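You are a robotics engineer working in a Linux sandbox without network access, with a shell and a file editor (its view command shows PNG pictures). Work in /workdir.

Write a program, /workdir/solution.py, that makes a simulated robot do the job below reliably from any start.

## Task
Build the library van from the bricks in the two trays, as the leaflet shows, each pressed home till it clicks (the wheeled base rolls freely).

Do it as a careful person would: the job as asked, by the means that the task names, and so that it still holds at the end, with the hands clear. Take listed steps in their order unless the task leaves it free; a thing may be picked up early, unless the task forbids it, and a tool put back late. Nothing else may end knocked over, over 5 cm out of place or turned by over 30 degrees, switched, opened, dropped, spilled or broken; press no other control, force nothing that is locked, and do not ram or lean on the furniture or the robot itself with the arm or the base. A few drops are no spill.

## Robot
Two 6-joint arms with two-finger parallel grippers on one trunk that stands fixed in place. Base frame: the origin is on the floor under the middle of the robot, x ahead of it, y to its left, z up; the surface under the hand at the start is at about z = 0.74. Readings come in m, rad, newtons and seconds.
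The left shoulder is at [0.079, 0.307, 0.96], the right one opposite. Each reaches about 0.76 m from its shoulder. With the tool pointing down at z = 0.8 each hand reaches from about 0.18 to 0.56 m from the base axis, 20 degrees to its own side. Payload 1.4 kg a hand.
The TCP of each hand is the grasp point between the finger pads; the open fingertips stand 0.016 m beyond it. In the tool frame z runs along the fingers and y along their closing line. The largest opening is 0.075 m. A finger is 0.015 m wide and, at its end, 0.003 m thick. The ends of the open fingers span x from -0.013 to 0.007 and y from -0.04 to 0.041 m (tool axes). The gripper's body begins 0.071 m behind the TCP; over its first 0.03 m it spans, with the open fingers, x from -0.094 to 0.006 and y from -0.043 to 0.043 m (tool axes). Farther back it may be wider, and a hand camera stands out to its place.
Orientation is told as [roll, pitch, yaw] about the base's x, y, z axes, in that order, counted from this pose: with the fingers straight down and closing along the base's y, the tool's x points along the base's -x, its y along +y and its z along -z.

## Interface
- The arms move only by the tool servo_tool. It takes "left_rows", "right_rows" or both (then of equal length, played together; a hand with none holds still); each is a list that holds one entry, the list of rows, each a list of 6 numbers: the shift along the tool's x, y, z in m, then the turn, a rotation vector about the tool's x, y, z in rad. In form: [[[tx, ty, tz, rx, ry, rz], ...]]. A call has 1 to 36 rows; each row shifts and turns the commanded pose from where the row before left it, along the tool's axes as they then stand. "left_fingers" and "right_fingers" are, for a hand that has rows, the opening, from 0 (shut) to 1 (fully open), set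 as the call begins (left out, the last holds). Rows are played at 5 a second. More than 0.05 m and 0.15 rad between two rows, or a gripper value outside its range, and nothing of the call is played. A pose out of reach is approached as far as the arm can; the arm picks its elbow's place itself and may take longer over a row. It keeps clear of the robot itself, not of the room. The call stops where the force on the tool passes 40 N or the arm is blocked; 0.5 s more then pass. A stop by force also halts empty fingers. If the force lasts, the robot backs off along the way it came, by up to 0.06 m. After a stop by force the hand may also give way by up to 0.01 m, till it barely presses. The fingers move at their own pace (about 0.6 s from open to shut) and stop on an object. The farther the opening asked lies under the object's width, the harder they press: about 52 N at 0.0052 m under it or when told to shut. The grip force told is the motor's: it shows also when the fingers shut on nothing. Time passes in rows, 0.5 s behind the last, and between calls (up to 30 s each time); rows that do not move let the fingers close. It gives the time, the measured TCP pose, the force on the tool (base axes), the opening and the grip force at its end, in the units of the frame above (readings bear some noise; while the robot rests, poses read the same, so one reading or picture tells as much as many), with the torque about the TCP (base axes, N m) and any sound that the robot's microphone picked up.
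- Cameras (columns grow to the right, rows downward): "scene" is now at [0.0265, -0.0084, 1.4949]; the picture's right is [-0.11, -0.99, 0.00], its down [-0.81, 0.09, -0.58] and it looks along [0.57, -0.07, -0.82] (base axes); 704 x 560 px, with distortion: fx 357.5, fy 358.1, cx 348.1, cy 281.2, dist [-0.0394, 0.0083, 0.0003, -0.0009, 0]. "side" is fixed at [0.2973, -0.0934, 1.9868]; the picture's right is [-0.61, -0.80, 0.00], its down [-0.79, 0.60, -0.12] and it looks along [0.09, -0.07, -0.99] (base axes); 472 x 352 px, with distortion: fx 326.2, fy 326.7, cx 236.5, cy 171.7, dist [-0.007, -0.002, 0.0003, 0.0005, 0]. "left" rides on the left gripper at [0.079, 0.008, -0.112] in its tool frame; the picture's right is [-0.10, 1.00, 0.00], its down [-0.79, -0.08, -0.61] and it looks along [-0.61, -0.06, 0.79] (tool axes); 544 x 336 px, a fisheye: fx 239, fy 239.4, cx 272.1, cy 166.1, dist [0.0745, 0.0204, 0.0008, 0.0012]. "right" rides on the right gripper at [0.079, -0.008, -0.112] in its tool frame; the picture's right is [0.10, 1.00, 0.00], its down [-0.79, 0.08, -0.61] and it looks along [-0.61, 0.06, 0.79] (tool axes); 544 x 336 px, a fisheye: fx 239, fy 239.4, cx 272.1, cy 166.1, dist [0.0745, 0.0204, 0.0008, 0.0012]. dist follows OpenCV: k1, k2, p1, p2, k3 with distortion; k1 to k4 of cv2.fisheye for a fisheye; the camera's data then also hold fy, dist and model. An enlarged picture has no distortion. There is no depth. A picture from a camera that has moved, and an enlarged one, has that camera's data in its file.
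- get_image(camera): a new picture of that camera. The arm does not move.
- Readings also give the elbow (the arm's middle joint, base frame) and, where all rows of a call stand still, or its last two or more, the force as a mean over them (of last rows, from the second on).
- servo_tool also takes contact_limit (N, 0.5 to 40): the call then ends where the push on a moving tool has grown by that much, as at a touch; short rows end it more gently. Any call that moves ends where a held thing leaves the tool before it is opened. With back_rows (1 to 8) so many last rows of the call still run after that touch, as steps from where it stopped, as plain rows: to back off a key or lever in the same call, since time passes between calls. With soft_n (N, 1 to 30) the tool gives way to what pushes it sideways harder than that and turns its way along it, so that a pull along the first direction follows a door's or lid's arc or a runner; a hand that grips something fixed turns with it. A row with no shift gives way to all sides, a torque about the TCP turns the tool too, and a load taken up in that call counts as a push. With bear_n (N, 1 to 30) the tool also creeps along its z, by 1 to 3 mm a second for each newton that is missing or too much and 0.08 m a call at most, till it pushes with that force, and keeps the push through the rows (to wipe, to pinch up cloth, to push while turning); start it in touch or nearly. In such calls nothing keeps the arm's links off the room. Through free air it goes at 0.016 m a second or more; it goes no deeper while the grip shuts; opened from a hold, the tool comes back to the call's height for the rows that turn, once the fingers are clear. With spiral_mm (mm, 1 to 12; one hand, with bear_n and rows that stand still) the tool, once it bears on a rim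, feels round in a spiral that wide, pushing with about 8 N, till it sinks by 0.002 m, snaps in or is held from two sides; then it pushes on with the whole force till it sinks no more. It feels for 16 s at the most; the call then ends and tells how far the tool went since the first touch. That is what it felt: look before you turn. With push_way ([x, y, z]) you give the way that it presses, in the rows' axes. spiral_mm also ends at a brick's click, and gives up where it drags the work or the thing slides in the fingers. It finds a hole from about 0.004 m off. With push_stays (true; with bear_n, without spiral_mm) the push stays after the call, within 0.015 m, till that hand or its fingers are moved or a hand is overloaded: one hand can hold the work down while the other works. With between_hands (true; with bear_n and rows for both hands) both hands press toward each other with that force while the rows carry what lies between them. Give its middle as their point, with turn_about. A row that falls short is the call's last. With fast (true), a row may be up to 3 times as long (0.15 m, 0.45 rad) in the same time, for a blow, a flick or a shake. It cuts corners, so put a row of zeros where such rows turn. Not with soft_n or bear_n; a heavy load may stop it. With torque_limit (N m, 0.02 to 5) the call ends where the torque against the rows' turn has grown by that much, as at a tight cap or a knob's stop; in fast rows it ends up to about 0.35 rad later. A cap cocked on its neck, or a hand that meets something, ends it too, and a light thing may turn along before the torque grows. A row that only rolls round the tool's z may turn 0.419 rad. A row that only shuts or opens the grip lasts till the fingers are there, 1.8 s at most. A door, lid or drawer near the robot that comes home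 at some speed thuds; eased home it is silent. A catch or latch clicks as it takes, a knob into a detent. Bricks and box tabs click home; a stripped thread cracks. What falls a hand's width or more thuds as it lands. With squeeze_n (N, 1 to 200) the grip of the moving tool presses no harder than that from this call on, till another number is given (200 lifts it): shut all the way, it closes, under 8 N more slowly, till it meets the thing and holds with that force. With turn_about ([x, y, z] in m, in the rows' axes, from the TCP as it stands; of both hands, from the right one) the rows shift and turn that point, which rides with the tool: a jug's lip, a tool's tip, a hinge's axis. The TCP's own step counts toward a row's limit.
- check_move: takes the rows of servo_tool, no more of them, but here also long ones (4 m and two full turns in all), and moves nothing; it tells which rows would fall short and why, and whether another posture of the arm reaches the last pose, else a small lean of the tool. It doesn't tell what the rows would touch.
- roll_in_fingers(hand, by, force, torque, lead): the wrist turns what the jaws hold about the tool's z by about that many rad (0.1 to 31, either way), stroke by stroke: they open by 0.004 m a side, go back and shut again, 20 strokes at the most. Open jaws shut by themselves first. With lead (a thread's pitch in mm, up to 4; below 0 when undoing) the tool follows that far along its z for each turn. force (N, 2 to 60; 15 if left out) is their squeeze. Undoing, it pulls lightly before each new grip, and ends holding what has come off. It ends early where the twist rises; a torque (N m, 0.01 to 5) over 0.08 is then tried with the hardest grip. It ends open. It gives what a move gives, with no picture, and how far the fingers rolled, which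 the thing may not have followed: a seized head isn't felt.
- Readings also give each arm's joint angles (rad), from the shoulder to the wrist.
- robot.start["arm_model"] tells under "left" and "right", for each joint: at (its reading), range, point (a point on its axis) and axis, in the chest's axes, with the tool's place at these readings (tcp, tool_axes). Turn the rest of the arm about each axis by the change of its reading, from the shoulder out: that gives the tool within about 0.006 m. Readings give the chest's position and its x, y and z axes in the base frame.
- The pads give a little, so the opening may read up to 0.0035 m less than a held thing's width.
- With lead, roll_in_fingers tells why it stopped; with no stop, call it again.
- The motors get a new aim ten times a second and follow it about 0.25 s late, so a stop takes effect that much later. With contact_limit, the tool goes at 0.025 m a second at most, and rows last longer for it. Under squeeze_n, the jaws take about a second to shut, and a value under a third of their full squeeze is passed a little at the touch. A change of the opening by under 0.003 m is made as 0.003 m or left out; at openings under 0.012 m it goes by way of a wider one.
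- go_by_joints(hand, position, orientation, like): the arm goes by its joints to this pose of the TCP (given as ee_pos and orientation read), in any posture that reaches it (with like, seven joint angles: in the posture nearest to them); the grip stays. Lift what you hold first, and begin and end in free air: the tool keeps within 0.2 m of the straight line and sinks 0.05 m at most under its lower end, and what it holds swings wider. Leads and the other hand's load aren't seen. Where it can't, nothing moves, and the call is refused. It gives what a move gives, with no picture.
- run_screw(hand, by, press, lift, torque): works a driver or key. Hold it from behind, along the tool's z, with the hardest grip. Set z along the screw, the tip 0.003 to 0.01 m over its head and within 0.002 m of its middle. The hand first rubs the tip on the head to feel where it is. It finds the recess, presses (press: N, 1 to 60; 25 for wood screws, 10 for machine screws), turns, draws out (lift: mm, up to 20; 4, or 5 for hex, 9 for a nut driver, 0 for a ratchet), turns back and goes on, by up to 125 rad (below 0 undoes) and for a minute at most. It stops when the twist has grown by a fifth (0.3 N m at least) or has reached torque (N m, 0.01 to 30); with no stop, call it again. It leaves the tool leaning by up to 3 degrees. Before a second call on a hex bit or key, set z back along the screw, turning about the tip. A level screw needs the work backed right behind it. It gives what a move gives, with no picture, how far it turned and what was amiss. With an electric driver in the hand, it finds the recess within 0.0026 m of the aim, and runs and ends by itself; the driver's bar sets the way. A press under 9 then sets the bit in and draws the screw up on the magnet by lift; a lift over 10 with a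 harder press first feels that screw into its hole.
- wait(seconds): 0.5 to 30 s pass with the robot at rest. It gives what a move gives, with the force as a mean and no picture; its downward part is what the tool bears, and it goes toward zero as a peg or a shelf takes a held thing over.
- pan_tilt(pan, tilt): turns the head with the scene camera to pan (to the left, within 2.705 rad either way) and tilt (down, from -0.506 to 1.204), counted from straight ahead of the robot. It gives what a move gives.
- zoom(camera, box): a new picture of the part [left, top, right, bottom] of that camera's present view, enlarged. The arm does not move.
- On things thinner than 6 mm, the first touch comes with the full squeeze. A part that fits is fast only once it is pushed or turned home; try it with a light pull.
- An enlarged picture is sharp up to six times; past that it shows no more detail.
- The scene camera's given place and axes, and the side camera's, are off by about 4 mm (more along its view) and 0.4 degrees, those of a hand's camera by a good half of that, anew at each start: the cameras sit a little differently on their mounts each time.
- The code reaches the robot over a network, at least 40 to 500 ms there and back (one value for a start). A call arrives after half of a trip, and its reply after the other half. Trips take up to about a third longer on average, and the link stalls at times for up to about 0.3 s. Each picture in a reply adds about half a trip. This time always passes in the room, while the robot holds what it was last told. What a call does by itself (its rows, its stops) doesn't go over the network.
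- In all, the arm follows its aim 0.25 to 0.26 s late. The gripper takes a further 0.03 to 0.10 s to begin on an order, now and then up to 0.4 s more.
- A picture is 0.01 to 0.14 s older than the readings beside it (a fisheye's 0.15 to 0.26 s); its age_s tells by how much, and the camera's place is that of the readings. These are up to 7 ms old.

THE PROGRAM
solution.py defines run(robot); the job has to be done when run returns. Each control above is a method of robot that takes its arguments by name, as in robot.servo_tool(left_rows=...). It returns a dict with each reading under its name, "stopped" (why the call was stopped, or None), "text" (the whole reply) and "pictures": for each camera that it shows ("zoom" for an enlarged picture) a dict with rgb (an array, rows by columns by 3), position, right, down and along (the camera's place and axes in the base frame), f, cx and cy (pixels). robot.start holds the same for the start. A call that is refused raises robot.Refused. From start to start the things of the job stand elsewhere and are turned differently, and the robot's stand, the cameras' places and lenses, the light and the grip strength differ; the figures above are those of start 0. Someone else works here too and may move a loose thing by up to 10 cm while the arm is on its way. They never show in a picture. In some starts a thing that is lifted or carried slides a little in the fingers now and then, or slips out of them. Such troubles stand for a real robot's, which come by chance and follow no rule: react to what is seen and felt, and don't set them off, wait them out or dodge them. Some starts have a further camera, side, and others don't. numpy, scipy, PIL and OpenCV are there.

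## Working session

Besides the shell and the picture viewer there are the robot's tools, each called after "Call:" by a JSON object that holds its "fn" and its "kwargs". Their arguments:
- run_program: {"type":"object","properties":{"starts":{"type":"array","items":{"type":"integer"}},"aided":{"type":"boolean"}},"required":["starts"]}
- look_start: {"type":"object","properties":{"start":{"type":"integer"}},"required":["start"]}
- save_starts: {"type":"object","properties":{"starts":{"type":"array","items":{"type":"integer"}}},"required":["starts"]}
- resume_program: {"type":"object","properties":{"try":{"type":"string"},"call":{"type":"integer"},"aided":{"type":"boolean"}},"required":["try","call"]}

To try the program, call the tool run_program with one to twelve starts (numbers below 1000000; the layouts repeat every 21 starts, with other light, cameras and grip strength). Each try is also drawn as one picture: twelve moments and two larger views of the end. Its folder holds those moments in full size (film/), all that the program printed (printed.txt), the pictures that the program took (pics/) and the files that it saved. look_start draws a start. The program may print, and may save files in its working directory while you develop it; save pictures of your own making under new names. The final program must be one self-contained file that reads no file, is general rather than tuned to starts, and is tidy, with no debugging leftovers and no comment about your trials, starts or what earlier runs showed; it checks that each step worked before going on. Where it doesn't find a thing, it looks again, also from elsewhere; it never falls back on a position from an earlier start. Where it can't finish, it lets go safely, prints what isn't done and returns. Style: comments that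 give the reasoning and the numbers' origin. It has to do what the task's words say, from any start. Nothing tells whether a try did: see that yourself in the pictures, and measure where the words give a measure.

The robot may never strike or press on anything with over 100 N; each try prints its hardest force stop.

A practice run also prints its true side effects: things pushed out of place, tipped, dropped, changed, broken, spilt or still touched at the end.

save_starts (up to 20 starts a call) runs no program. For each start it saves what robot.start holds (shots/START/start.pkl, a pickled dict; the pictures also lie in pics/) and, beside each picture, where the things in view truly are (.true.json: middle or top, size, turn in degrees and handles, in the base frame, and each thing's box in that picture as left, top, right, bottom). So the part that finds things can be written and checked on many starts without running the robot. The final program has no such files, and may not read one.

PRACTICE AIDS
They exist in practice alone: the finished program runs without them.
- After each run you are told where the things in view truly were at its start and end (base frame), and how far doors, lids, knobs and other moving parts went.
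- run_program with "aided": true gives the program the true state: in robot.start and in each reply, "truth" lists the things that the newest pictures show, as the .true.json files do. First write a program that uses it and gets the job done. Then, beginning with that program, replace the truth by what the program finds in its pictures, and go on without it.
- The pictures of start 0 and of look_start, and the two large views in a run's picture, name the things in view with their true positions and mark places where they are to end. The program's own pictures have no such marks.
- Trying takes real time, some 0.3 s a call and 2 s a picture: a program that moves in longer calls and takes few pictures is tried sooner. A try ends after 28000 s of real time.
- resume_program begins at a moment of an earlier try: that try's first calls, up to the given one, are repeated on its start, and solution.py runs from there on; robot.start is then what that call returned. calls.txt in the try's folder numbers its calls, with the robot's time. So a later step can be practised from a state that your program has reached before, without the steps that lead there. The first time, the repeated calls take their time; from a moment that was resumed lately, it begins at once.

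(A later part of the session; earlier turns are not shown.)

```bash
cd /workdir && cat src/70_fetch.py src/90_run.py
```

```text
# ---------------------------------------------------------------------------
# Moving parts to where they are needed
# ---------------------------------------------------------------------------

HANDY_REACH = 0.35      # from its shoulder, an arm is steadiest about here
STEADY_REACH = 0.41     # with the van's middle farther out, the arm sways over its far side
FAR, PULL = 0.62, 0.045     # past this reach only tilted grips are left; how far such a part is pulled in
AWKWARD = 6.5           # a grip that costs more is tilted, leaning and skewed all at once, or has failed
# Half length and width of the patch kept free for the van: room to roll, and for the fingers.
SITE = np.array([0.105, 0.07])


def ease(hand, tools):
    """Slack (rad) left at these poses and on the way back from them; under 0 they won't do."""
    joints = hand.joints_for(tools)
    slack = np.minimum(hand.link.slack(joints) - 0.06, hand.slack(tools @ shift(z=-FIRST_LOOK)) - 0.02)
    # Where an upright tool would sway, a tilted one has to do: that brings the wrist nearer.
    return np.where((tools[..., 2, 2] < -0.99) & (hand.link.sway(joints) > 1.2 * MM), -1, slack)


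class Porter(Bench):
    """Plans which hand takes a part by which grip, and where it sets it down."""

    def __init__(self, robot):
        super().__init__(robot)
        self.builder = None     # the hand that mounts the parts
        self.site = None        # where the van is to stand

    def times_failed(self, hand, tools):
        """For each of these poses, how many grips within 20 mm and 12 degrees of it have gone wrong."""
        return sum((np.abs(tools - tool) < pose(np.full((3, 3), 0.2), [0.02] * 3) + MM).all((1, 2))
                   for other, tool in self.failures if other is hand) + np.zeros(len(tools))

    def ways_to_take(self, part, hands, grips, obstacles):
        """(cost, hand, grip) of the ways that are in reach and have room, the best first."""
        tools = part.frame @ np.array([grip.tool for grip in grips])
        ways = [(grip.cost + 0.06 / (slack + 0.04) + sway / MM + 4 * failed, hand, grip, sway) for hand in hands
                for grip, slack, sway, failed in zip(grips, ease(hand, tools), hand.link.sway(hand.joints_for(tools)),
                                                     self.times_failed(hand, tools)) if slack > 0]
        for cost, hand, grip, sway in sorted(ways, key=lambda way: way[0])[:250]:
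            room = self.opening_for(part.frame @ grip.tool, grip.width, obstacles)[1]
            if room > LEAST_ROOM:
                yield cost + max(0, 1 - (room - sway) / (5 * MM)) * 3, hand, grip

    def on_site(self, points, margin=0.0):
        site = self.van.frame if self.van_stands_well() else self.site
        return (np.abs(apply(inverse(site), points)[..., :2]) < SITE + margin).all(-1)

    def free_places(self, part, obstacles, shunned=None, lying=None):
        """Poses on the table or in a tray with room around them, and what each costs.

        The part lies on the same side as now, or as in the given pose.
        """
        lying = part.shape.set_on(0, part.shape.rests[part.rest] if lying is None else lying)
        lying = shift(*-apply(lying, part.shape.middle)[:2]) @ lying
        spots = np.array([(x, y, TABLE + 9 * MM) for x in np.arange(self.furniture.front + 0.035, 0.6, 0.015)
                          for y in np.arange(-0.42, 0.421, 0.015)])
        radius = np.linalg.norm(apply(lying, part.shape.corners)[:, :2], axis=1).max()
        spare = np.minimum(obstacles.distance(spots, 0.08), spots[:, 0] - self.furniture.front - 0.01) - radius
        fit = (spare > 5 * MM) & ~self.on_site(spots, radius - 3 * MM)
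        if shunned is not None:
            fit &= np.linalg.norm(spots[:, None, :2] - shunned[:, :2], axis=2).min(1) > 0.06 + radius
        spots, spare = spots[fit], spare[fit]
        costs = (np.abs(self.builder.link.reach(spots) - HANDY_REACH) / 0.07) ** 2 - np.minimum(spare, 0.025) / 0.012
        costs += np.linalg.norm(spots - part.middle, axis=1) / 0.4
        yaws = np.array([spin(z=yaw * DEG) for yaw in range(0, 360, 15)]) @ lying
        places = np.array([shift(x, y, self.furniture.level((x, y))) for x, y, _ in spots]).reshape(-1, 1, 4, 4) @ yaws
        return places.reshape(-1, 4, 4), np.repeat(costs, len(yaws))

    def places_for_builder(self, part, grips, obstacles):
        """The free places from which the builder reaches the part with one of these grips."""
        places, costs = self.free_places(part, obstacles)
        slack = np.max([ease(self.builder, places @ grip.tool) for grip in grips[:8]], 0)
        fit = slack > 0.02
        return places[fit], costs[fit] + 0.06 / (slack[fit] + 0.02)

    def plan_carry(self, part, ways, places, costs, obstacles, grips_after=None):
        """The best (hand, grip, place) that has room at the place, also for one of the grips after."""
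        if not ways or not len(places):
            return None
        tools = [inverse(squared(inverse(grip.tool), part.shape)) for _, _, grip in ways]
        slack = np.array([ease(hand, places @ tool) for (_, hand, _), tool in zip(ways, tools)])
        totals = np.add.outer([cost for cost, _, _ in ways], costs) + 0.03 / (np.abs(slack) + 0.02)
        totals[slack <= 0] = np.inf
        for _ in range(min(200, (slack > 0).sum())):
            way, index = np.unravel_index(totals.argmin(), totals.shape)
            (_, hand, grip), there = ways[way], Part(part.colour, part.kind, places[index])
            if self.opening_for(there.frame @ tools[way], grip.width, obstacles)[1] >= LEAST_ROOM + MM and (
                    grips_after is None or any(self.ways_to_take(there, [self.builder], grips_after, obstacles))):
                return hand, grip, there.frame
            # What is in the way there may well be in the way of the neighbouring plans.
            totals += 0.2 * (np.linalg.norm((places - there.frame)[:, :2, 3], axis=1) < 0.02)
            totals[way, index] = np.inf
        return None

    def some_ways(self, part, obstacles):
        """A choice of ways to take a part, with each hand that can."""
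        grips = grips_for(part.kind, part.rest)
        return [way for hand in self.hands
                for way in itertools.islice(self.ways_to_take(part, [hand], grips, obstacles), 30)]

    def carry(self, part, plan):
        hand, grip, place = plan
        self.pick(hand, part, grip)
        self.put_down(hand, place, place @ inverse(squared(inverse(grip.tool), part.shape)))

    def set_aside(self, hand, grips_after=None):
        """Set the held part down: best where the builder can take it anew, at worst where it came from."""
        part, obstacles = hand.held, self.obstacles(hand.held)
        way = [(0, hand, Grip(inverse(hand.hold), min(hand.opening, 4 * PITCH), 0))]
        plan = grips_after and self.plan_carry(part, way, *self.places_for_builder(part, grips_after, obstacles),
                                               obstacles, grips_after)
        plan = plan or self.plan_carry(part, way, *self.free_places(part, obstacles), obstacles)
        place = plan[2] if plan else hand.taken_at @ hand.hold
        self.put_down(hand, place, place @ inverse(hand.hold))

    def in_the_way(self, part, tools, width):
        """The other loose parts that the gripper would come near at these poses."""
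        return [other for other in self.parts if other not in (part, self.van)
                and any(self.opening_for(tool, width, Obstacles(other.shape.box.moved(other.frame)))[1]
                        < LEAST_ROOM + 1.5 * MM for tool in tools)]

    def clear_away(self, part, shunned, depth=0):
        """Move a part to some place that is off the site and away from these points."""
        obstacles = self.obstacles(part)
        plan = self.plan_carry(part, self.some_ways(part, obstacles),
                               *self.free_places(part, obstacles, shunned), obstacles)
        if plan:
            return self.carry(part, plan)
        if depth < 2:
            for _, _, grip in self.some_ways(part, self.obstacles(part, loose=False))[:1]:
                for other in self.in_the_way(part, [part.frame @ grip.tool], grip.width)[:1]:
                    return self.clear_away(other, np.vstack([shunned, part.middle]), depth + 1)
        raise Trouble(f"the {part} cannot be moved out of the way")

    def nearest_hand(self, part):
        return min(self.hands, key=lambda hand: hand.link.reach(part.middle))

    def pull_nearer(self, part, obstacles):
        """Hook a stud with the fingertips and slide the part toward the shoulder; False if that can't be done.

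        Over the part the tool can tilt more than beside it, and so it reaches farther.
        """
        hand, fork = self.nearest_hand(part), 4 * MM    # opened this far, the tips centre on the stud
        outward = unit((part.middle - hand.link.points[0]) * (1, 1, 0))
        pull = shift(*-PULL * outward)
        if (part.rest or part.kind.startswith("window")
                or obstacles.distance(apply(pull @ part.frame, part.shape.corners)).min() < 0):
            return False    # it would roll, tip over or get caught
        # Pulled by a near stud in line with its middle, it follows without turning much.
        stud = min(apply(part.frame, part.shape.studs),
                   key=lambda stud: abs(np.cross(stud - part.middle, outward)[2]) + 0.5 * stud @ outward)
        for beyond, tilt in itertools.product((8 * MM, 2 * MM), (40, 44, 48, 52, 55)):
            tool = pose(pointing(math.atan2(outward[1], outward[0]), tilt * DEG), stud + beyond * outward)
            tool = tool @ shift(x=-FINGER_FRONT, z=-FINGERTIP)
            if ease(hand, shift(*3 * MM * outward) @ tool) > 0 and obstacles.room(tool, fork) > LEAST_ROOM:
                break
        else:
            return False
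        note("PULL", hand=hand.name, part=str(part), beyond=beyond, tilt=tilt)
        on_part = inverse(part.frame) @ tool
        self.travel(hand, hand.joints_for(shift(z=0.015) @ tool @ shift(z=-0.04)), FULL_OPENING)
        for reach in (0.015, 5 * MM):
            self.locate(hand, part, reach)
            hand.glide(shift(z=0.015) @ part.frame @ on_part @ shift(z=-0.01))
        hand.set_fingers(fork)
        tool = part.frame @ on_part
        hand.glide(shift(z=0.012) @ tool)
        tool = shift(z=-2 * MM) @ tool      # so that the tips bear lightly on the top
        hand.glide(tool, step=0.003, free=False)
        note("  on it", miss=inverse(tool) @ hand.tool, force=hand.force)
        hand.glide(shift(*-(PULL + beyond - STUD_RADIUS) * outward) @ tool, step=0.004, free=False)
        note("  pulled", miss=inverse(pull @ tool) @ hand.tool, force=hand.force)
        hand.glide(shift(z=0.03) @ hand.tool)
        hand.set_fingers(FULL_OPENING)
        # It is looked for halfway, as it may have come all the way or not at all.
        part.frame, part.seen_as = shift(*-PULL / 2 * outward) @ part.frame, None
        self.locate(hand, part, 0.03)
        return True

    def bring(self, part, targets, grips_after=None):
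        """One move that gets a part to one of its targets, or makes that easier.

        targets(obstacles) gives places and their costs.
        """
        obstacles = self.obstacles(part)
        ways = self.some_ways(part, obstacles)
        if self.nearest_hand(part).link.reach(part.middle) > FAR and all(cost > AWKWARD for cost, _, _ in ways):
            if self.pull_nearer(part, obstacles):
                return None
        plan = self.plan_carry(part, ways, *targets(obstacles), obstacles, grips_after)
        if plan:
            return self.carry(part, plan)
        # Would it work without the other loose parts? Then one of them has to go.
        fixed = self.obstacles(part, loose=False)
        plan = self.plan_carry(part, self.some_ways(part, fixed), *targets(fixed), fixed, grips_after)
        if plan:
            _, grip, place = plan
            near = [other for other in self.parts if other not in (part, self.van)
                    and np.linalg.norm((other.frame - place)[:2, 3]) < 0.1]
            near.sort(key=lambda other: np.linalg.norm((other.frame - place)[:2, 3]))
            for other in (near if ways else self.in_the_way(part, [part.frame @ grip.tool], grip.width))[:1]:
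                return self.clear_away(other, np.array([part.middle, place[:3, 3]]))
        # Else halfway: to where a hand can take it from straight above.
        plan = self.plan_carry(part, ways, *self.free_places(part, obstacles, part.middle[None]), obstacles)
        if plan:
            return self.carry(part, plan)
        raise Trouble(f"no hand can take the {part}")

    def turn_over(self, part):
        """One move toward standing a fallen part upright.

        The table lets the tool tilt by about 45 degrees either way, which rolls the
        part nearly onto its next side; it drops the rest of the way as it is let go.
        """
        obstacles, grips = self.obstacles(part), rolling_grips(part)
        ways = list(itertools.islice(self.ways_to_take(part, self.hands, grips, obstacles), 30))
        for angle, way in itertools.product((90, 84, 78), sorted(ways, key=lambda way: way[0])):
            lying = part.shape.set_on(TABLE, rolled(part, way[2], angle))
            if Obstacles(Solids()).room(lying @ way[2].tool, way[2].width + 0.014) > LEAST_ROOM + MM:
                plan = self.plan_carry(part, [way], *self.free_places(part, obstacles, lying=lying), obstacles)
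                if plan:
                    return self.carry(part, plan)
        return self.bring(part, lambda obstacles: self.places_for_builder(part, grips, obstacles), grips)

    def choose_site(self):
        """Pick the builder and the van's place.

        The van stands across that arm's reach. The arm comes down on an arc, and
        so pushes sideways on the wheels, where they do not roll.
        """
        furniture, fixed, sites = self.furniture, Obstacles(self.furniture.solids), []
        loose = np.array([part.middle for part in self.parts if part is not self.van]).reshape(-1, 3)
        outline = box_points(box_corners((-0.08, -0.047, 5 * MM), (0.08, 0.047, 6 * MM)), 0.01)
        for hand, x, y in itertools.product(self.hands, np.arange(0.28, 0.52, 0.01), np.arange(-0.4, 0.401, 0.01)):
            shoulder, reach = hand.link.points[0], hand.link.reach(np.array([x, y, 0]))
            level = furniture.level((x, y))
            self.site = flat(x, y, level, math.atan2(y - shoulder[1], x - shoulder[0]) + math.pi / 2)
            points = apply(self.site, outline)
            if (not 0.3 < reach < 0.47 or points[:, 0].min() < furniture.front + 0.02
                    or fixed.distance(points).min() < 5 * MM):
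                continue
            # Parts on the site or out of this hand's reach cost a move each, and the middle is
            # needed for handing parts over. A tray only serves if the free table is too far off.
            moves = self.on_site(loose, 0.015).sum() + 0.5 * (hand.link.reach(loose) > 0.47).sum()
            cost = ((reach - HANDY_REACH) / 0.04) ** 2 + 0.6 * moves - min(y * np.sign(shoulder[1]), 0.2) / 0.03
            sites.append((cost + 10 * (level > TABLE) + 20 * (reach > STEADY_REACH), hand, self.site))
        if not sites:
            raise Trouble("there is no room for the van")
        _, self.builder, self.site = min(sites, key=lambda site: site[0])
        note("SITE", hand=self.builder.name, site=self.site, reach=float(self.builder.link.reach(self.site[:3, 3])))

    def van_stands_well(self):
        """Once it is built on, the van is only carried back if it has gone far or to the table's edge,
        and if it still fits in the gripper."""
        miss, leeway = inverse(self.site) @ self.van.frame, 2.5 if self.mounted else 1
        wheels = apply(self.van.frame, [(x, y * WHEEL_FACES[1], 0) for x in (-AXLE, AXLE) for y in (-1, 1)])
        return (np.abs([miss[0, 3] / 0.025, miss[1, 3] / 0.015, miss[1, 0] / math.sin(9 * DEG)]).max() < leeway
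                and wheels[:, 0].min() > self.furniture.front + 3 * MM or self.van.shape.high[2] > 0.102)

    def prepare_site(self):
        """One move toward having the van alone on its site; False if it is there already."""
        for part in sorted(self.parts, key=lambda part: np.linalg.norm(part.middle - self.site[:3, 3])):
            if part is not self.van and self.on_site(apply(part.frame, part.shape.corners), -8 * MM).any():
                self.clear_away(part, self.site[None, :3, 3])
                return True
        if self.van_stands_well():
            return False
        self.bring(self.van, lambda _: (np.array([self.site, self.site @ spin(z=math.pi)]), np.zeros(2)))
        return True


# ---------------------------------------------------------------------------
# The job
# ---------------------------------------------------------------------------

class Job(Builder):
    """Follows the leaflet, and starts over from what it sees whenever a step goes wrong."""

    def open_slots(self):
        """What is still to be mounted, in order: from the rear, and from the builder's side.

        So each part has its neighbours on one side or in one corner only. What stands
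        behind the rear axle comes last, as pressing on it needs studs of the same height ahead.
        """
        side = 0 if self.builder is None else apply(inverse(self.van.frame), self.builder.link.points[0])[1]
        return [slot for step in LEAFLET
                for slot in sorted(step, key=lambda slot: (slot.u <= -3, slot.u, -side * slot.v))
                if slot not in self.mounted]

    def missing(self):
        """Models of the parts that are still needed and have not been found."""
        counts = collections.Counter((slot.colour, slot.kind) for slot in self.open_slots())
        counts.subtract((part.colour, part.kind) for part in self.parts)
        return [Part(*name) for name in counts.elements()]

    def parts_for(self, slot):
        return [part for part in self.parts if (part.colour, part.kind) == (slot.colour, slot.kind)]

    def survey(self):
        """Find the van and all loose parts with the scene camera."""
        for hand in self.hands:
            self.park(hand)
        self.hands[0].read(self.robot.pan_tilt(pan=0, tilt=1.0))
        if self.furniture is None:
            self.furniture = Furniture(self.robot.get_image(camera="scene")["pictures"]["scene"])
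        tiles = [self.robot.zoom(camera="scene", box=[x, y, x + 190, y + 151])["pictures"]["zoom"]
                 for x in (20, 180, 340, 500) for y in (150, 270)]
        view = Overview(Picture(stitch(tiles, self.furniture.work_space())), self.furniture)
        vans = view.find([Part("black", "base", shape=self.van and self.van.shape)])
        if not vans:
            raise Trouble("the van is not to be seen")
        # What lies on the van can't be told from it in this view.
        self.van, self.parts = vans[0], vans + [part for part in self.parts if part.perched and part is not self.van]
        self.parts += view.find(self.missing())
        note("SURVEY", missing=[str(p) for p in self.missing()], lying=[str(p) for p in self.parts if p.rest],
             picture=view.picture, shapes=[(part.shape, part.frame) for part in self.parts])

    def look_from_above(self, hand, spot):
        """Hold the camera 0.3 m over a spot, best on its far side, where the head does not see."""
        views = [(yaw, pose(pointing(yaw * DEG, tilt * DEG), (*spot, TABLE)) @ shift(x=-0.03, z=-0.2))
                 for yaw in range(0, 360, 30) for tilt in (0, 25, -25)]
        _, tool = max(views, key=lambda view: min(hand.slack(view[1]), 0.15) - abs(view[0] - 180) / 3000)
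        self.travel(hand, hand.joints_for(tool), FULL_OPENING)

    def search_table(self):
        """Look for what is missing with the hands' cameras: around the van first, then all over the table."""
        for hand in sorted(self.hands, key=lambda hand: hand is not self.builder):
            side = np.sign(hand.link.points[0, 1])
            for spot in [self.van.middle[:2]] + [(x, side * y) for y in (0.12, 0.4) for x in (0.36, 0.56)]:
                self.look_from_above(hand, spot)
                if len(hand.sightings) < 2:
                    self.locate(hand, self.van, 0.025)
                view = Overview(hand.look(np.array([(*spot, TABLE)]), 0.2), self.furniture, self.parts)
                self.parts += view.find(self.missing())
                note("SEARCH", missing=[str(p) for p in self.missing()], picture=view.picture,
                     shapes=[(part.shape, part.frame) for part in self.parts])
                if not self.missing():
                    return

    def seek_on_van(self, hand, part):
        """See whether a part that has slipped out over the van has come to lie on it."""
        van = self.van
        if van.shape.box.distance(apply(inverse(van.frame), [(*part.middle[:2], TABLE + 0.02)]))[0] > 0.01:
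            return
        self.locate(hand, van, 0.012)
        picture = hand.look(np.array([part.middle]), 0.07)
        screens = hand.finger_screens()
        matches = [match for height in np.unique(van.shape.studs[:, 2].round(4)) + van.frame[2, 3] + TOUCH
                   for match in self.matches_in(picture, part, part.middle, height, screens)]
        best = max(matches, key=lambda match: match.evidence, default=None)
        note("SEEK", evidence=[round(m.evidence) for m in matches[:12]], picture=picture,
             shapes=[(best.shape, best.frame)] if best else [])
        if best and best.evidence > 15:
            self.parts.append(best)

    def recover(self):
        """Get the hands empty and clear of the table."""
        for hand in self.hands:
            part = hand.held
            if part and hand.opening > NOTHING_HELD:
                hand.glide(shift(z=0.03) @ hand.tool)
                self.set_aside(hand)
            elif part:
                part.frame = hand.tool @ hand.hold
                self.let_go(hand, 0.03)
                if part is not self.van:
                    self.parts.remove(part)
                    hand.set_fingers(FULL_OPENING)
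                    self.seek_on_van(hand, part)
            elif hand.tool[2, 3] < TABLE + 0.2:
                self.let_go(hand, hand.opening + 0.01)

    def listen(self):
        """A part under strain can pop out of its latch some 15 s later, so the last ones get time for that."""
        self.park(self.builder)
        self.builder.read(self.robot.wait(seconds=30))
        if self.owed:
            self.latched, self.owed = (0, 0), 0
        return self.unlatched() <= 0

    def step(self):
        """The next move; True once there is nothing more to do."""
        if self.builder is None:
            for hand in self.hands:
                hand.find_own_fingers()
            self.choose_site()
        if self.prepare_site():
            return False
        if self.unlatched() > 0:
            self.latch()
            return False
        if not self.open_slots():
            return self.listen()
        slot = self.open_slots()[0]
        if not self.parts_for(slot):
            self.search_table()
        if not self.parts_for(slot):
            raise Trouble(f"no {slot.colour} {slot.kind} is to be seen")
        self.advance(slot, self.parts_for(slot))
        return False

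    def work(self):
        troubles, moves, known, done = 0, 0, self.van is not None, False
        while not done and troubles < 6 and moves < (30 if self.open_slots() else 6):
            checkpoint(self)
            mounted, moves = len(self.mounted), moves + 1
            try:
                if not known:
                    self.recover()
                    self.survey()
                    known = True
                done = self.step()
            except Trouble as trouble:
                note("TROUBLE", what=str(trouble))
                print(f"Starting the step anew: {trouble}.")
                if not isinstance(trouble, Rethink) or any(hand.held for hand in self.hands):
                    troubles, known = troubles + 1, False
            if len(self.mounted) > mounted:
                troubles = moves = 0
        self.finish()

    def finish(self):
        """Leave the hands empty and clear, and tell what is not done."""
        for _ in range(3):
            with contextlib.suppress(Trouble):
                self.recover()
                for hand in self.hands:
                    self.park(hand)
                break
        for slot in self.open_slots():
            print(f"Not done: the {slot} is not mounted.")
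        if self.unlatched() + self.owed > 0:
            print(f"Not done: {self.unlatched() + self.owed} of the mounted parts have not clicked.")


def run(robot):
    Job(robot).work()
```

```bash
cd /workdir && cat src/80_mount.py
```

```text
# ---------------------------------------------------------------------------
# Mounting
# ---------------------------------------------------------------------------

HOVER = 4 * MM          # over the studs' tops, while the part is lined up
TOUCH = 3.8 * MM        # a part's height over its seat where it meets the studs
CATCH = 0.4 * MM        # how far off a part may be and still find the studs
CLUTCH = 3.0            # N that it takes for each stud
HARDEST = 33.0          # N; at 40 the arm stops by itself


class Aim:
    """Where to set a part, given that the pictures may be a little off and where it has missed.

    An outline reads a hair too small, so a part seems farther from the camera
    than it is: too low, and off along the view, which is the tool's x. Parts that sit on
    their studs read 1 mm off that way if they are one stud long, and 0.3 mm if four.
    """

    ERRORS = np.array(list(itertools.product(np.arange(-2.4, 2.41, 0.1) * MM, repeat=2)))

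    def __init__(self, kind, view):
        self.view, self.misses = view, []
        studs = 2 * SHAPES[kind].high[:2].max() / PITCH
        self.update((0.25 + 0.7 / studs ** 2) * MM)

    def catches(self, spots):
        distance = np.linalg.norm(spots[..., None, :] - self.ERRORS, axis=-1)
        return 1 / (1 + np.exp(np.minimum((distance - CATCH) / (0.07 * MM), 50)))

    def update(self, bias):
        along, across = self.ERRORS @ self.view + bias, self.ERRORS @ (self.view[1], -self.view[0])
        self.weights = (1 + ((along / (0.27 * MM)) ** 2 + (across / (0.15 * MM)) ** 2) / 4) ** -3
        for spot in self.misses:
            self.weights *= 1 - 0.85 * self.catches(spot)
        chances = [self.catches(spot) @ self.weights for spot in self.ERRORS]
        self.spot, self.best = self.ERRORS[np.argmax(chances)], max(chances)

    def promise(self, spot):
        """The chance at this spot as a share of the best chance."""
        return self.catches(spot) @ self.weights / self.best

    def missed(self, spot, height):
        """A part on top of its studs is 4.05 mm up, so the height that it reads tells how far off it is seen."""
        self.misses.append(spot)
        self.update(np.clip(0.35 * MM + 0.55 * (4.05 * MM - height), 0, 1.25 * MM))

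    def met_neighbour(self, spot):
        """A part that touches its neighbour is just past its place."""
        self.update(SIDE_GAP - spot @ self.view)


class Builder(Porter):
    """Sets the parts on the van."""

    def __init__(self, robot):
        super().__init__(robot)
        self.latched = (0, 0)   # how many of the mounted parts had clicked when so many pops had been heard
        self.owed = 0           # clicks that no pressing has brought about so far
        self.clicks_before = 0  # the newest part went on

    def room_to_mount(self, slot, tool, width):
        """Room for the gripper, with the tool at this pose in the slot's frame."""
        tool = self.van.frame @ slot.frame @ tool
        if self.builder.slack(tool) < 0.08:
            return -1.0
        obstacles = Obstacles(self.van.shape.solids.moved(self.van.frame))
        # A held part reads up to 2 mm low, and tips that open against studs pry the van apart.
        # Beside a plate the tips are level with its seat; it is enough that it gets halfway there.
        lowest = 2 * MM if slot.kind.startswith("plate") else -2 * MM
        return min(obstacles.room(tool @ shift(z=-back), opening)
                   for back in (lowest, 0.015) for opening in (width, min(FULL_OPENING, width + 6 * MM)))

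    def grips_to_mount(self, slot):
        """The grips with which a part can go into its slot."""
        grips = []
        for grip in upright_grips(slot.kind):
            room = self.room_to_mount(slot, grip.tool, grip.width)
            if room > 1.2 * MM:
                cost = grip.cost + max(0, 4 - room / MM)
                grips += [Grip(symmetry @ grip.tool, grip.width, cost) for symmetry in symmetries(slot.kind)]
        return sorted(grips, key=lambda grip: grip.cost)

    def hold_will_do(self, slot, hold):
        """Whether the part can go in as it is held."""
        room = self.room_to_mount(slot, inverse(hold), self.builder.opening + MM)
        return room > 0.5 * MM and -hold[2, 2] > math.cos(8 * DEG)

    def merit(self, slot, hold):
        """Room counts first, up to 4 mm; then the joints' slack."""
        room = self.room_to_mount(slot, inverse(hold), self.builder.opening + MM)
        return min(room / MM, 4) + self.builder.slack(self.van.frame @ slot.frame @ inverse(hold))

    def free_side(self, slot):
        """The way (slot's axes) that leads away from the part's neighbours; nil if it has none."""
        neighbours = self.van.shape.bodies.moved(inverse(slot.frame))
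        points = box_points(SHAPES[slot.kind].box.hulls[0], 4 * MM)
        points = points[points[:, 2] > 2 * MM]
        ways = np.array([(x, y, 0) for x in (-1, 0, 1) for y in (-1, 0, 1)])
        blocked = np.array([neighbours.distance(points + 1.5 * MM * way).min() < 0 for way in ways])
        return unit(-ways[blocked].sum(0))

    def measure(self, slot):
        """The held part's pose in its slot's frame, from one picture that shows both."""
        hand, van, shape = self.builder, self.van, SHAPES[slot.kind]
        around = apply(van.frame @ slot.frame, box_corners((-0.03, -0.03, 0), (0.03, 0.03, 0)))
        picture = hand.look(np.vstack([apply(hand.tool @ hand.hold, shape.corners), around]), 4 * MM)
        fingers = hand.finger_screens()
        screens = fingers + van.shape.bodies.moved(shift(z=-2 * MM) @ van.frame)
        part = refine(picture, shape, hand.tool @ hand.hold, [0.002] * 3 + [0.008] * 3, 1.2 * MM, screens)
        if part.score < 0.7 * hand.hold_score:      # it may have slid in the fingers
            part = max(part, self.fit_held(hand, picture, screens), key=lambda fit: fit.score)
        screens = fingers + shape.solids.moved(part.frame)
        level = flat(*van.frame[:3, 3], yaw_of(van.frame))
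        spread = [0.004] * 3 + [0.008, 0.008, 0.03]
        # A stud's inner rim can be taken for its outer one, and a press bends the arm by
        # some millimetres, so the fit starts from several places.
        guesses = [van.frame] + [part.frame @ shift(z=-height) @ inverse(slot.frame) for height in (0, TOUCH)]
        guesses += [match for _, match in search(
            picture, van.shape, [shift(z=z * MM) @ van.frame for z in (-1.5, 0, 1.5)], 6 * MM, screens, 0.6 * MM)]
        fit = max((refine(picture, van.shape, guess, spread, 1.5 * MM, screens, level) for guess in guesses),
                  key=lambda fit: fit.score)
        fit = refine(picture, van.shape, fit.frame, spread, 0.8 * MM, screens, level)
        seen = inverse(fit.frame @ slot.frame) @ part.frame
        note("measure", seen=seen, scores=np.array([part.score, fit.score]), van=inverse(van.frame) @ fit.frame,
             force=hand.force, picture=picture, shapes=[(shape, part.frame), (van.shape, fit.frame)],
             screens=[fingers, screens], keep=(slot.kind, len(self.mounted), slot.frame, hand.tool, hand.opening))
        if part.score < 0.18 or fit.score < 0.12:
            raise Trouble(f"the {hand.held} or the van is not where it was")
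        hand.hold, hand.hold_score = inverse(hand.tool) @ part.frame, part.score
        van.frame, van.seen_as = fit.frame, None
        return seen

    def rates(self, slot, joints):
        """How each joint shifts and turns the held part, in the slot's axes."""
        hand, axes = self.builder, (self.van.frame @ slot.frame)[:3, :3]
        rates = hand.link.jacobian(hand.true_joints(joints), hand.hold[:3, 3])
        return np.vstack([axes.T @ rates[:3], axes.T @ rates[3:]])

    def come_down(self, slot, away):
        """Bring the part to just over its slot, with the wrist drawn back from the neighbours.

        Gives the ways in which the wrist's joints are to come on from there.
        """
        hand, van = self.builder, self.van
        lean = spin(*np.cross((0, 0, 1), away) * 0.3 * DEG)     # its top must not meet a neighbour first
        height = van.shape.high[2] - slot.frame[2, 3] + 9 * MM
        for attempt in range(4):
            landing = hand.joints_for(van.frame @ slot.frame @ shift(z=TOUCH) @ lean @ inverse(hand.hold))
            rates, ways = self.rates(slot, landing), np.zeros(6)
            ways[WRIST] = np.where(away @ rates[:3, WRIST] > 0, -1, 1)
            goal = landing - ways * RUN_UP
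            goal[SHOULDER] += (HOVER + STUD_HEIGHT - TOUCH) / rates[2, SHOULDER]
            low = hand.tool_at(goal)
            high = shift(z=max(height - HOVER - STUD_HEIGHT, 0.012)) @ low
            if attempt and np.linalg.norm((hand.tool - high)[:2, 3]) < (1 + 0.5 * attempt) * MM:
                break
            hand.poise(high, low)
            self.measure(slot)
        hand.glide(shift(z=low[2, 3] - hand.tool[2, 3]) @ hand.tool, step=0.005)
        return ways

    def line_up(self, slot, ways, aim, away):
        """Shift the part with the wrist until the shoulder alone would set it on its studs.

        The wrist's joints are the finest, as they are nearest. Each stops up to half
        a millimetre off by chance, so those that are off go back and come again.
        Gives the spot where it will land and its height, or None if it has to come down anew.
        """
        hand, gaps = self.builder, []
        lever = np.linalg.norm(SHAPES[slot.kind].high[:2] - PITCH / 2 + SIDE_GAP)    # of its farthest studs
        for attempt in range(25):
            seen, rates = twist_of(self.measure(slot)), self.rates(slot, hand.joints)
            drop = rates[:, SHOULDER] / rates[2, SHOULDER]
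            landing, rates = seen - drop * (seen[2] - TOUCH), rates - np.outer(drop, rates[2])
            # If it comes no nearer to a neighbour on the camera's side, it is pushing the van along.
            gaps = gaps[-2:] + [(aim.spot - landing[:2]) @ aim.view]
            if away[:2] @ aim.view < -0.5 and len(gaps) == 3 and min(gaps) > 0.4 * MM > np.ptp(gaps):
                note("NEIGHBOUR", gaps=np.array(gaps) * 1e3)
                aim.met_neighbour(landing[:2])
            miss, askew = landing - np.r_[aim.spot, 0, 0, 0, 0], abs(landing[5]) * lever > (0.16 + 0.005 * attempt) * MM
            note("  land at", at=pose_of(landing), promise=float(aim.promise(landing[:2])))
            if not askew and aim.promise(landing[:2]) > 0.85 - 0.015 * attempt:
                return landing[:2], seen[2]
            moving, wanted = (WRIST, [0, 1, 5]) if askew else (WRIST[:2], [0, 1])
            change = np.zeros(6)
            change[moving] = -np.linalg.solve(rates[np.ix_(wanted, moving)], miss[wanted])
            if (np.linalg.norm((landing + rates @ change)[3:5]) > 1.5 * DEG
                    or not 1.2 * MM < seen[2] - STUD_HEIGHT < 3 * HOVER):
                return None
            shifts = np.abs(change) * np.linalg.norm(rates[:2], axis=0)
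            again = (ways != 0) if askew else shifts >= min(0.15 * MM, shifts.max())
            hand.settle(hand.joints + change, ways * again)
        return None

    def sink(self, slot, height):
        """Set the held part down and press. Gives the height at which it stays if it misses its studs, else None.

        A part that has found them yields to about 2.4 mm over its seat and then
        drops; one that has missed them stays at about 4 mm. Small parts can read
        up to 2 mm low, so only the drop counts while there is force to spare.
        """
        hand, least, clicks = self.builder, CLUTCH * len(studs_under(slot)) + 3, self.sounds["click"]
        hand.touch(hand.hold[:3, 3], height - 3 * MM)
        for force in hand.presses(hand.hold[:3, 3], sorted({min(least * more, HARDEST) for more in (1, 1.5, 2.2)})):
            height = self.height_of(slot)
            if height < 1.2 * MM or height > 3.3 * MM or self.sounds["click"] > clicks:
                break
        hand.relax()
        # The arm has sprung back, so the van's place is read anew, which also gives a second opinion.
        down = self.height_of(slot) < 3.3 * MM and height < (2.8 if force == HARDEST else 1.5) * MM
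        return None if down or self.sounds["click"] > clicks and not self.owed else height

    def height_of(self, slot):
        """Of a part on its slot. One that can't be made out counts as down, as lifting it might lift the van."""
        try:
            return self.measure(slot)[2, 3]
        except Trouble:
            return 0.0

    def lift_off(self, slot):
        """Raise a part that seems to have missed its studs; False if it is on them after all."""
        hand = self.builder
        lift = np.eye(6)[SHOULDER] * (HOVER + MM) / self.rates(slot, hand.joints)[2, SHOULDER]
        hand.follow(joint_path(hand.joints, hand.joints + lift))
        if self.height_of(slot) > TOUCH - MM:
            return True
        note("STUCK")
        hand.touch(hand.hold[:3, 3], HOVER + MM)
        hand.relax()
        return False

    def pressing_places(self, slot):
        """How the fingertips can press on a part's free studs: the tool's pose in the van's frame,
        the opening, and the tool's point that pushes.

        First over the middle of the studs that hold the part, then toward their corners.
        A push behind the rear axle would tip the van up and shoot it forward. There one
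        tip pushes, and the other waits a millimetre over the studs three rows ahead.
        """
        hand, van, high, places = self.builder, self.van, SHAPES[slot.kind].high, []
        obstacles = Obstacles(van.shape.solids)
        studs = apply(inverse(slot.frame), van.shape.studs) + (0, 0, STUD_HEIGHT)
        studs = studs[np.abs(studs[:, 2] - high[2]) < MM]
        own = studs[(np.abs(studs) < high + MM).all(1)]
        middles = sorted({tuple(((a + b) / 2).round(4)) for a in own for b in own})
        stances = np.array([(-0.5, 0.5), (0, 0), (0, 3), (-3, 0)]) * PITCH      # of the two tips
        for middle, yaw, stance in itertools.product(middles, range(0, 360, 90), stances):
            axes, aside = pose(pointing(yaw * DEG), middle), stance.mean()
            # A tip lies across one stud, or bridges the gap between two.
            tips = [apply(inverse(axes), studs)[:, :2] - (0, y) for y in stance]
            tips = [near[(np.abs(near) < (9 * MM, MM)).all(1), 0] for near in tips]
            between_axles = np.abs(apply(slot.frame @ axes, [(0, y, 0) for y in stance])[:, 0]) < AXLE - 5 * MM
            if not between_axles.any() or not all(len(near) and abs(near.mean()) < MM for near in tips):
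                continue
            tool = slot.frame @ axes @ spin(x=-1.2 * DEG * np.sign(aside)) @ shift(y=aside, z=-FINGERTIP)
            opening = max(0, np.ptp(stance) - FINGER[0, 1])
            if hand.slack(van.frame @ tool) > 0.08 and obstacles.room(tool @ shift(z=-3 * MM), opening, 0) > 2 * MM:
                roll = abs(hand.joints_for(van.frame @ tool)[5] - hand.joints[5])
                places.append((np.array(middle[:2]), (roll + (opening == 0)) * MM + abs(aside),
                               tool, opening, (0, -aside, FINGERTIP)))
        holding = studs_under(slot)[:, :2]
        targets = [holding.mean(0)] + [0.4 * holding.mean(0) + 0.6 * holding[(holding @ way).argmax()]
                                       for way in ((1, 0.9), (-1, -0.9), (1, -0.9), (-1, 0.9))]
        chosen = [np.argmin([np.linalg.norm(middle - target) + cost for middle, cost, *_ in places])
                  for target in targets if places]
        return [places[index][2:] for index in dict.fromkeys(chosen)]

    def unlatched(self):
        return len(self.mounted) - self.sounds["click"] + self.sounds["pop"] - self.owed

    def press_on(self, slot, tool, opening, point):
        """Press with the fingertips, harder and harder until nothing is left unlatched."""
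        hand, van = self.builder, self.van
        note("FINISH", slot=str(slot), at=inverse(slot.frame) @ tool, opening=opening)
        self.travel(hand, hand.joints_for(van.frame @ tool @ shift(z=-0.022)), opening)
        for attempt in range(4):
            self.locate(hand, van, 6 * MM)
            miss = (inverse(van.frame @ tool) @ hand.tool)[:3, 3]
            note("  over", miss=miss * 1e3)
            if miss[2] > -0.016 and np.abs(miss[:2]).max() < (1.2 + 0.4 * attempt) * MM:
                break
            hand.poise(van.frame @ tool @ shift(z=-0.009), van.frame @ tool)
        hand.glide(van.frame @ tool, step=0.004, free=False)
        hand.touch(point, 0)
        # Behind the axle the wrist also has to keep the van from rolling out from under it.
        hardest = HARDEST if abs(apply(tool, point)[0]) < AXLE - 5 * MM else 24
        least = min(CLUTCH * len(studs_under(slot)) + 3, hardest - 4)
        for force in hand.presses(point, (least, (least + hardest) / 2, hardest)):
            in_the_air = hand.force[2] < 0.5 * force - 4 and not hand.stopped
            if self.unlatched() <= 0 or in_the_air:
                break
        hand.relax()
        hand.glide(van.frame @ tool @ shift(z=-0.022) if in_the_air else hand.tool @ shift(z=-0.022))
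        van.seen_as = None
        if in_the_air:
            raise Trouble(f"the fingertips did not bear on the {slot}")

    def latch(self):
        """Press on the parts that may be unlatched, the newest first, until each has clicked.

        A part that is held is mostly a little tilted and goes down without
        latching. Under the fingertips it is free to lie flat.
        """
        for attempt, index in itertools.product(range(5), reversed(range(len(self.mounted)))):
            count, pops = self.latched
            if self.unlatched() > 0 and (index >= count or self.sounds["pop"] > pops):
                for place in self.pressing_places(self.mounted[index])[attempt:attempt + 1]:
                    self.press_on(self.mounted[index], *place)
        note("LATCHED", left=self.unlatched())
        if self.latched[0] < len(self.mounted) and self.sounds["click"] == self.clicks_before:
            # The newest part has not clicked at all, so it only lies there and has to go on anew.
            slot = self.mounted.pop()
            self.parts.append(Part(slot.colour, slot.kind, self.van.frame @ slot.frame @ shift(z=TOUCH)))
            self.van.shape = SHAPES["base"]
            for slot in self.mounted:
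                self.van.shape = self.van.shape.joined(SHAPES[slot.kind], slot.frame)
        self.latched, self.owed = (len(self.mounted), self.sounds["pop"]), self.owed + self.unlatched()

    def mount(self, slot):
        hand, van, part = self.builder, self.van, self.builder.held
        note("MOUNT", slot=str(slot))
        above = van.frame @ slot.frame @ shift(z=van.shape.high[2] - slot.frame[2, 3] + 0.025)
        self.travel(hand, hand.joints_for(above @ inverse(hand.hold)))
        self.check_hold(hand)
        self.locate(hand, van, 0.012)
        away, aim, ways = self.free_side(slot), Aim(slot.kind, unit(hand.hold[0, :2])), None
        self.clicks_before = self.sounds["click"]
        for _ in range(14):
            if ways is None:
                if not self.hold_will_do(slot, hand.hold):
                    raise Trouble(f"the {part} has slid too far in the fingers")
                ways = self.come_down(slot, away)
            lined_up = self.line_up(slot, ways, aim, away)
            if lined_up is None:
                hand.glide(shift(z=van.shape.high[2] - slot.frame[2, 3] + 3 * MM) @ hand.tool)
                ways = None
            else:
                spot, height = lined_up
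                height = self.sink(slot, height)
                if height is None or not self.lift_off(slot):
                    break
                note("MISSED", spot=spot * 1e3)
                aim.missed(spot, height)
            self.locate(hand, van, 6 * MM)      # it may have rolled
        else:
            raise Trouble(f"the {part} does not find its studs")
        note("SEATED", spot=spot * 1e3, view=hand.hold[0, :2])
        self.parts.remove(part)
        self.mounted.append(slot)
        van.shape = van.shape.joined(part.shape, slot.frame)
        self.let_go(hand, hand.opening + 8 * MM)
        self.locate(hand, van, 8 * MM)
        self.latch()

    def advance(self, slot, parts):
        """One move toward having the slot filled with one of these parts."""
        hand, grips = self.builder, self.grips_to_mount(slot)
        if not grips:
            raise Trouble(f"the place of the {slot} is out of reach")
        for part in parts:
            if part.rest:
                return self.turn_over(part)
        ways = [(*way, part) for part in parts
                for way in itertools.islice(self.ways_to_take(part, [hand], grips, self.obstacles(part)), 4)]
        if not ways:
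            part = min(parts, key=lambda part: self.nearest_hand(part).link.reach(part.middle))
            return self.bring(part, lambda obstacles: self.places_for_builder(part, grips, obstacles), grips)
        _, _, grip, part = min(ways, key=lambda way: way[0])
        self.pick(hand, part, grip)
        # The part's frame is turned to suit the slot, as far as that leaves the part as it is.
        holds = [hold for hold in hand.hold @ symmetries(slot.kind) if self.hold_will_do(slot, hold)]
        if not holds:
            return self.set_aside(hand, grips)
        hand.hold = max(holds, key=lambda hold: self.merit(slot, hold))
        return self.mount(slot)
```

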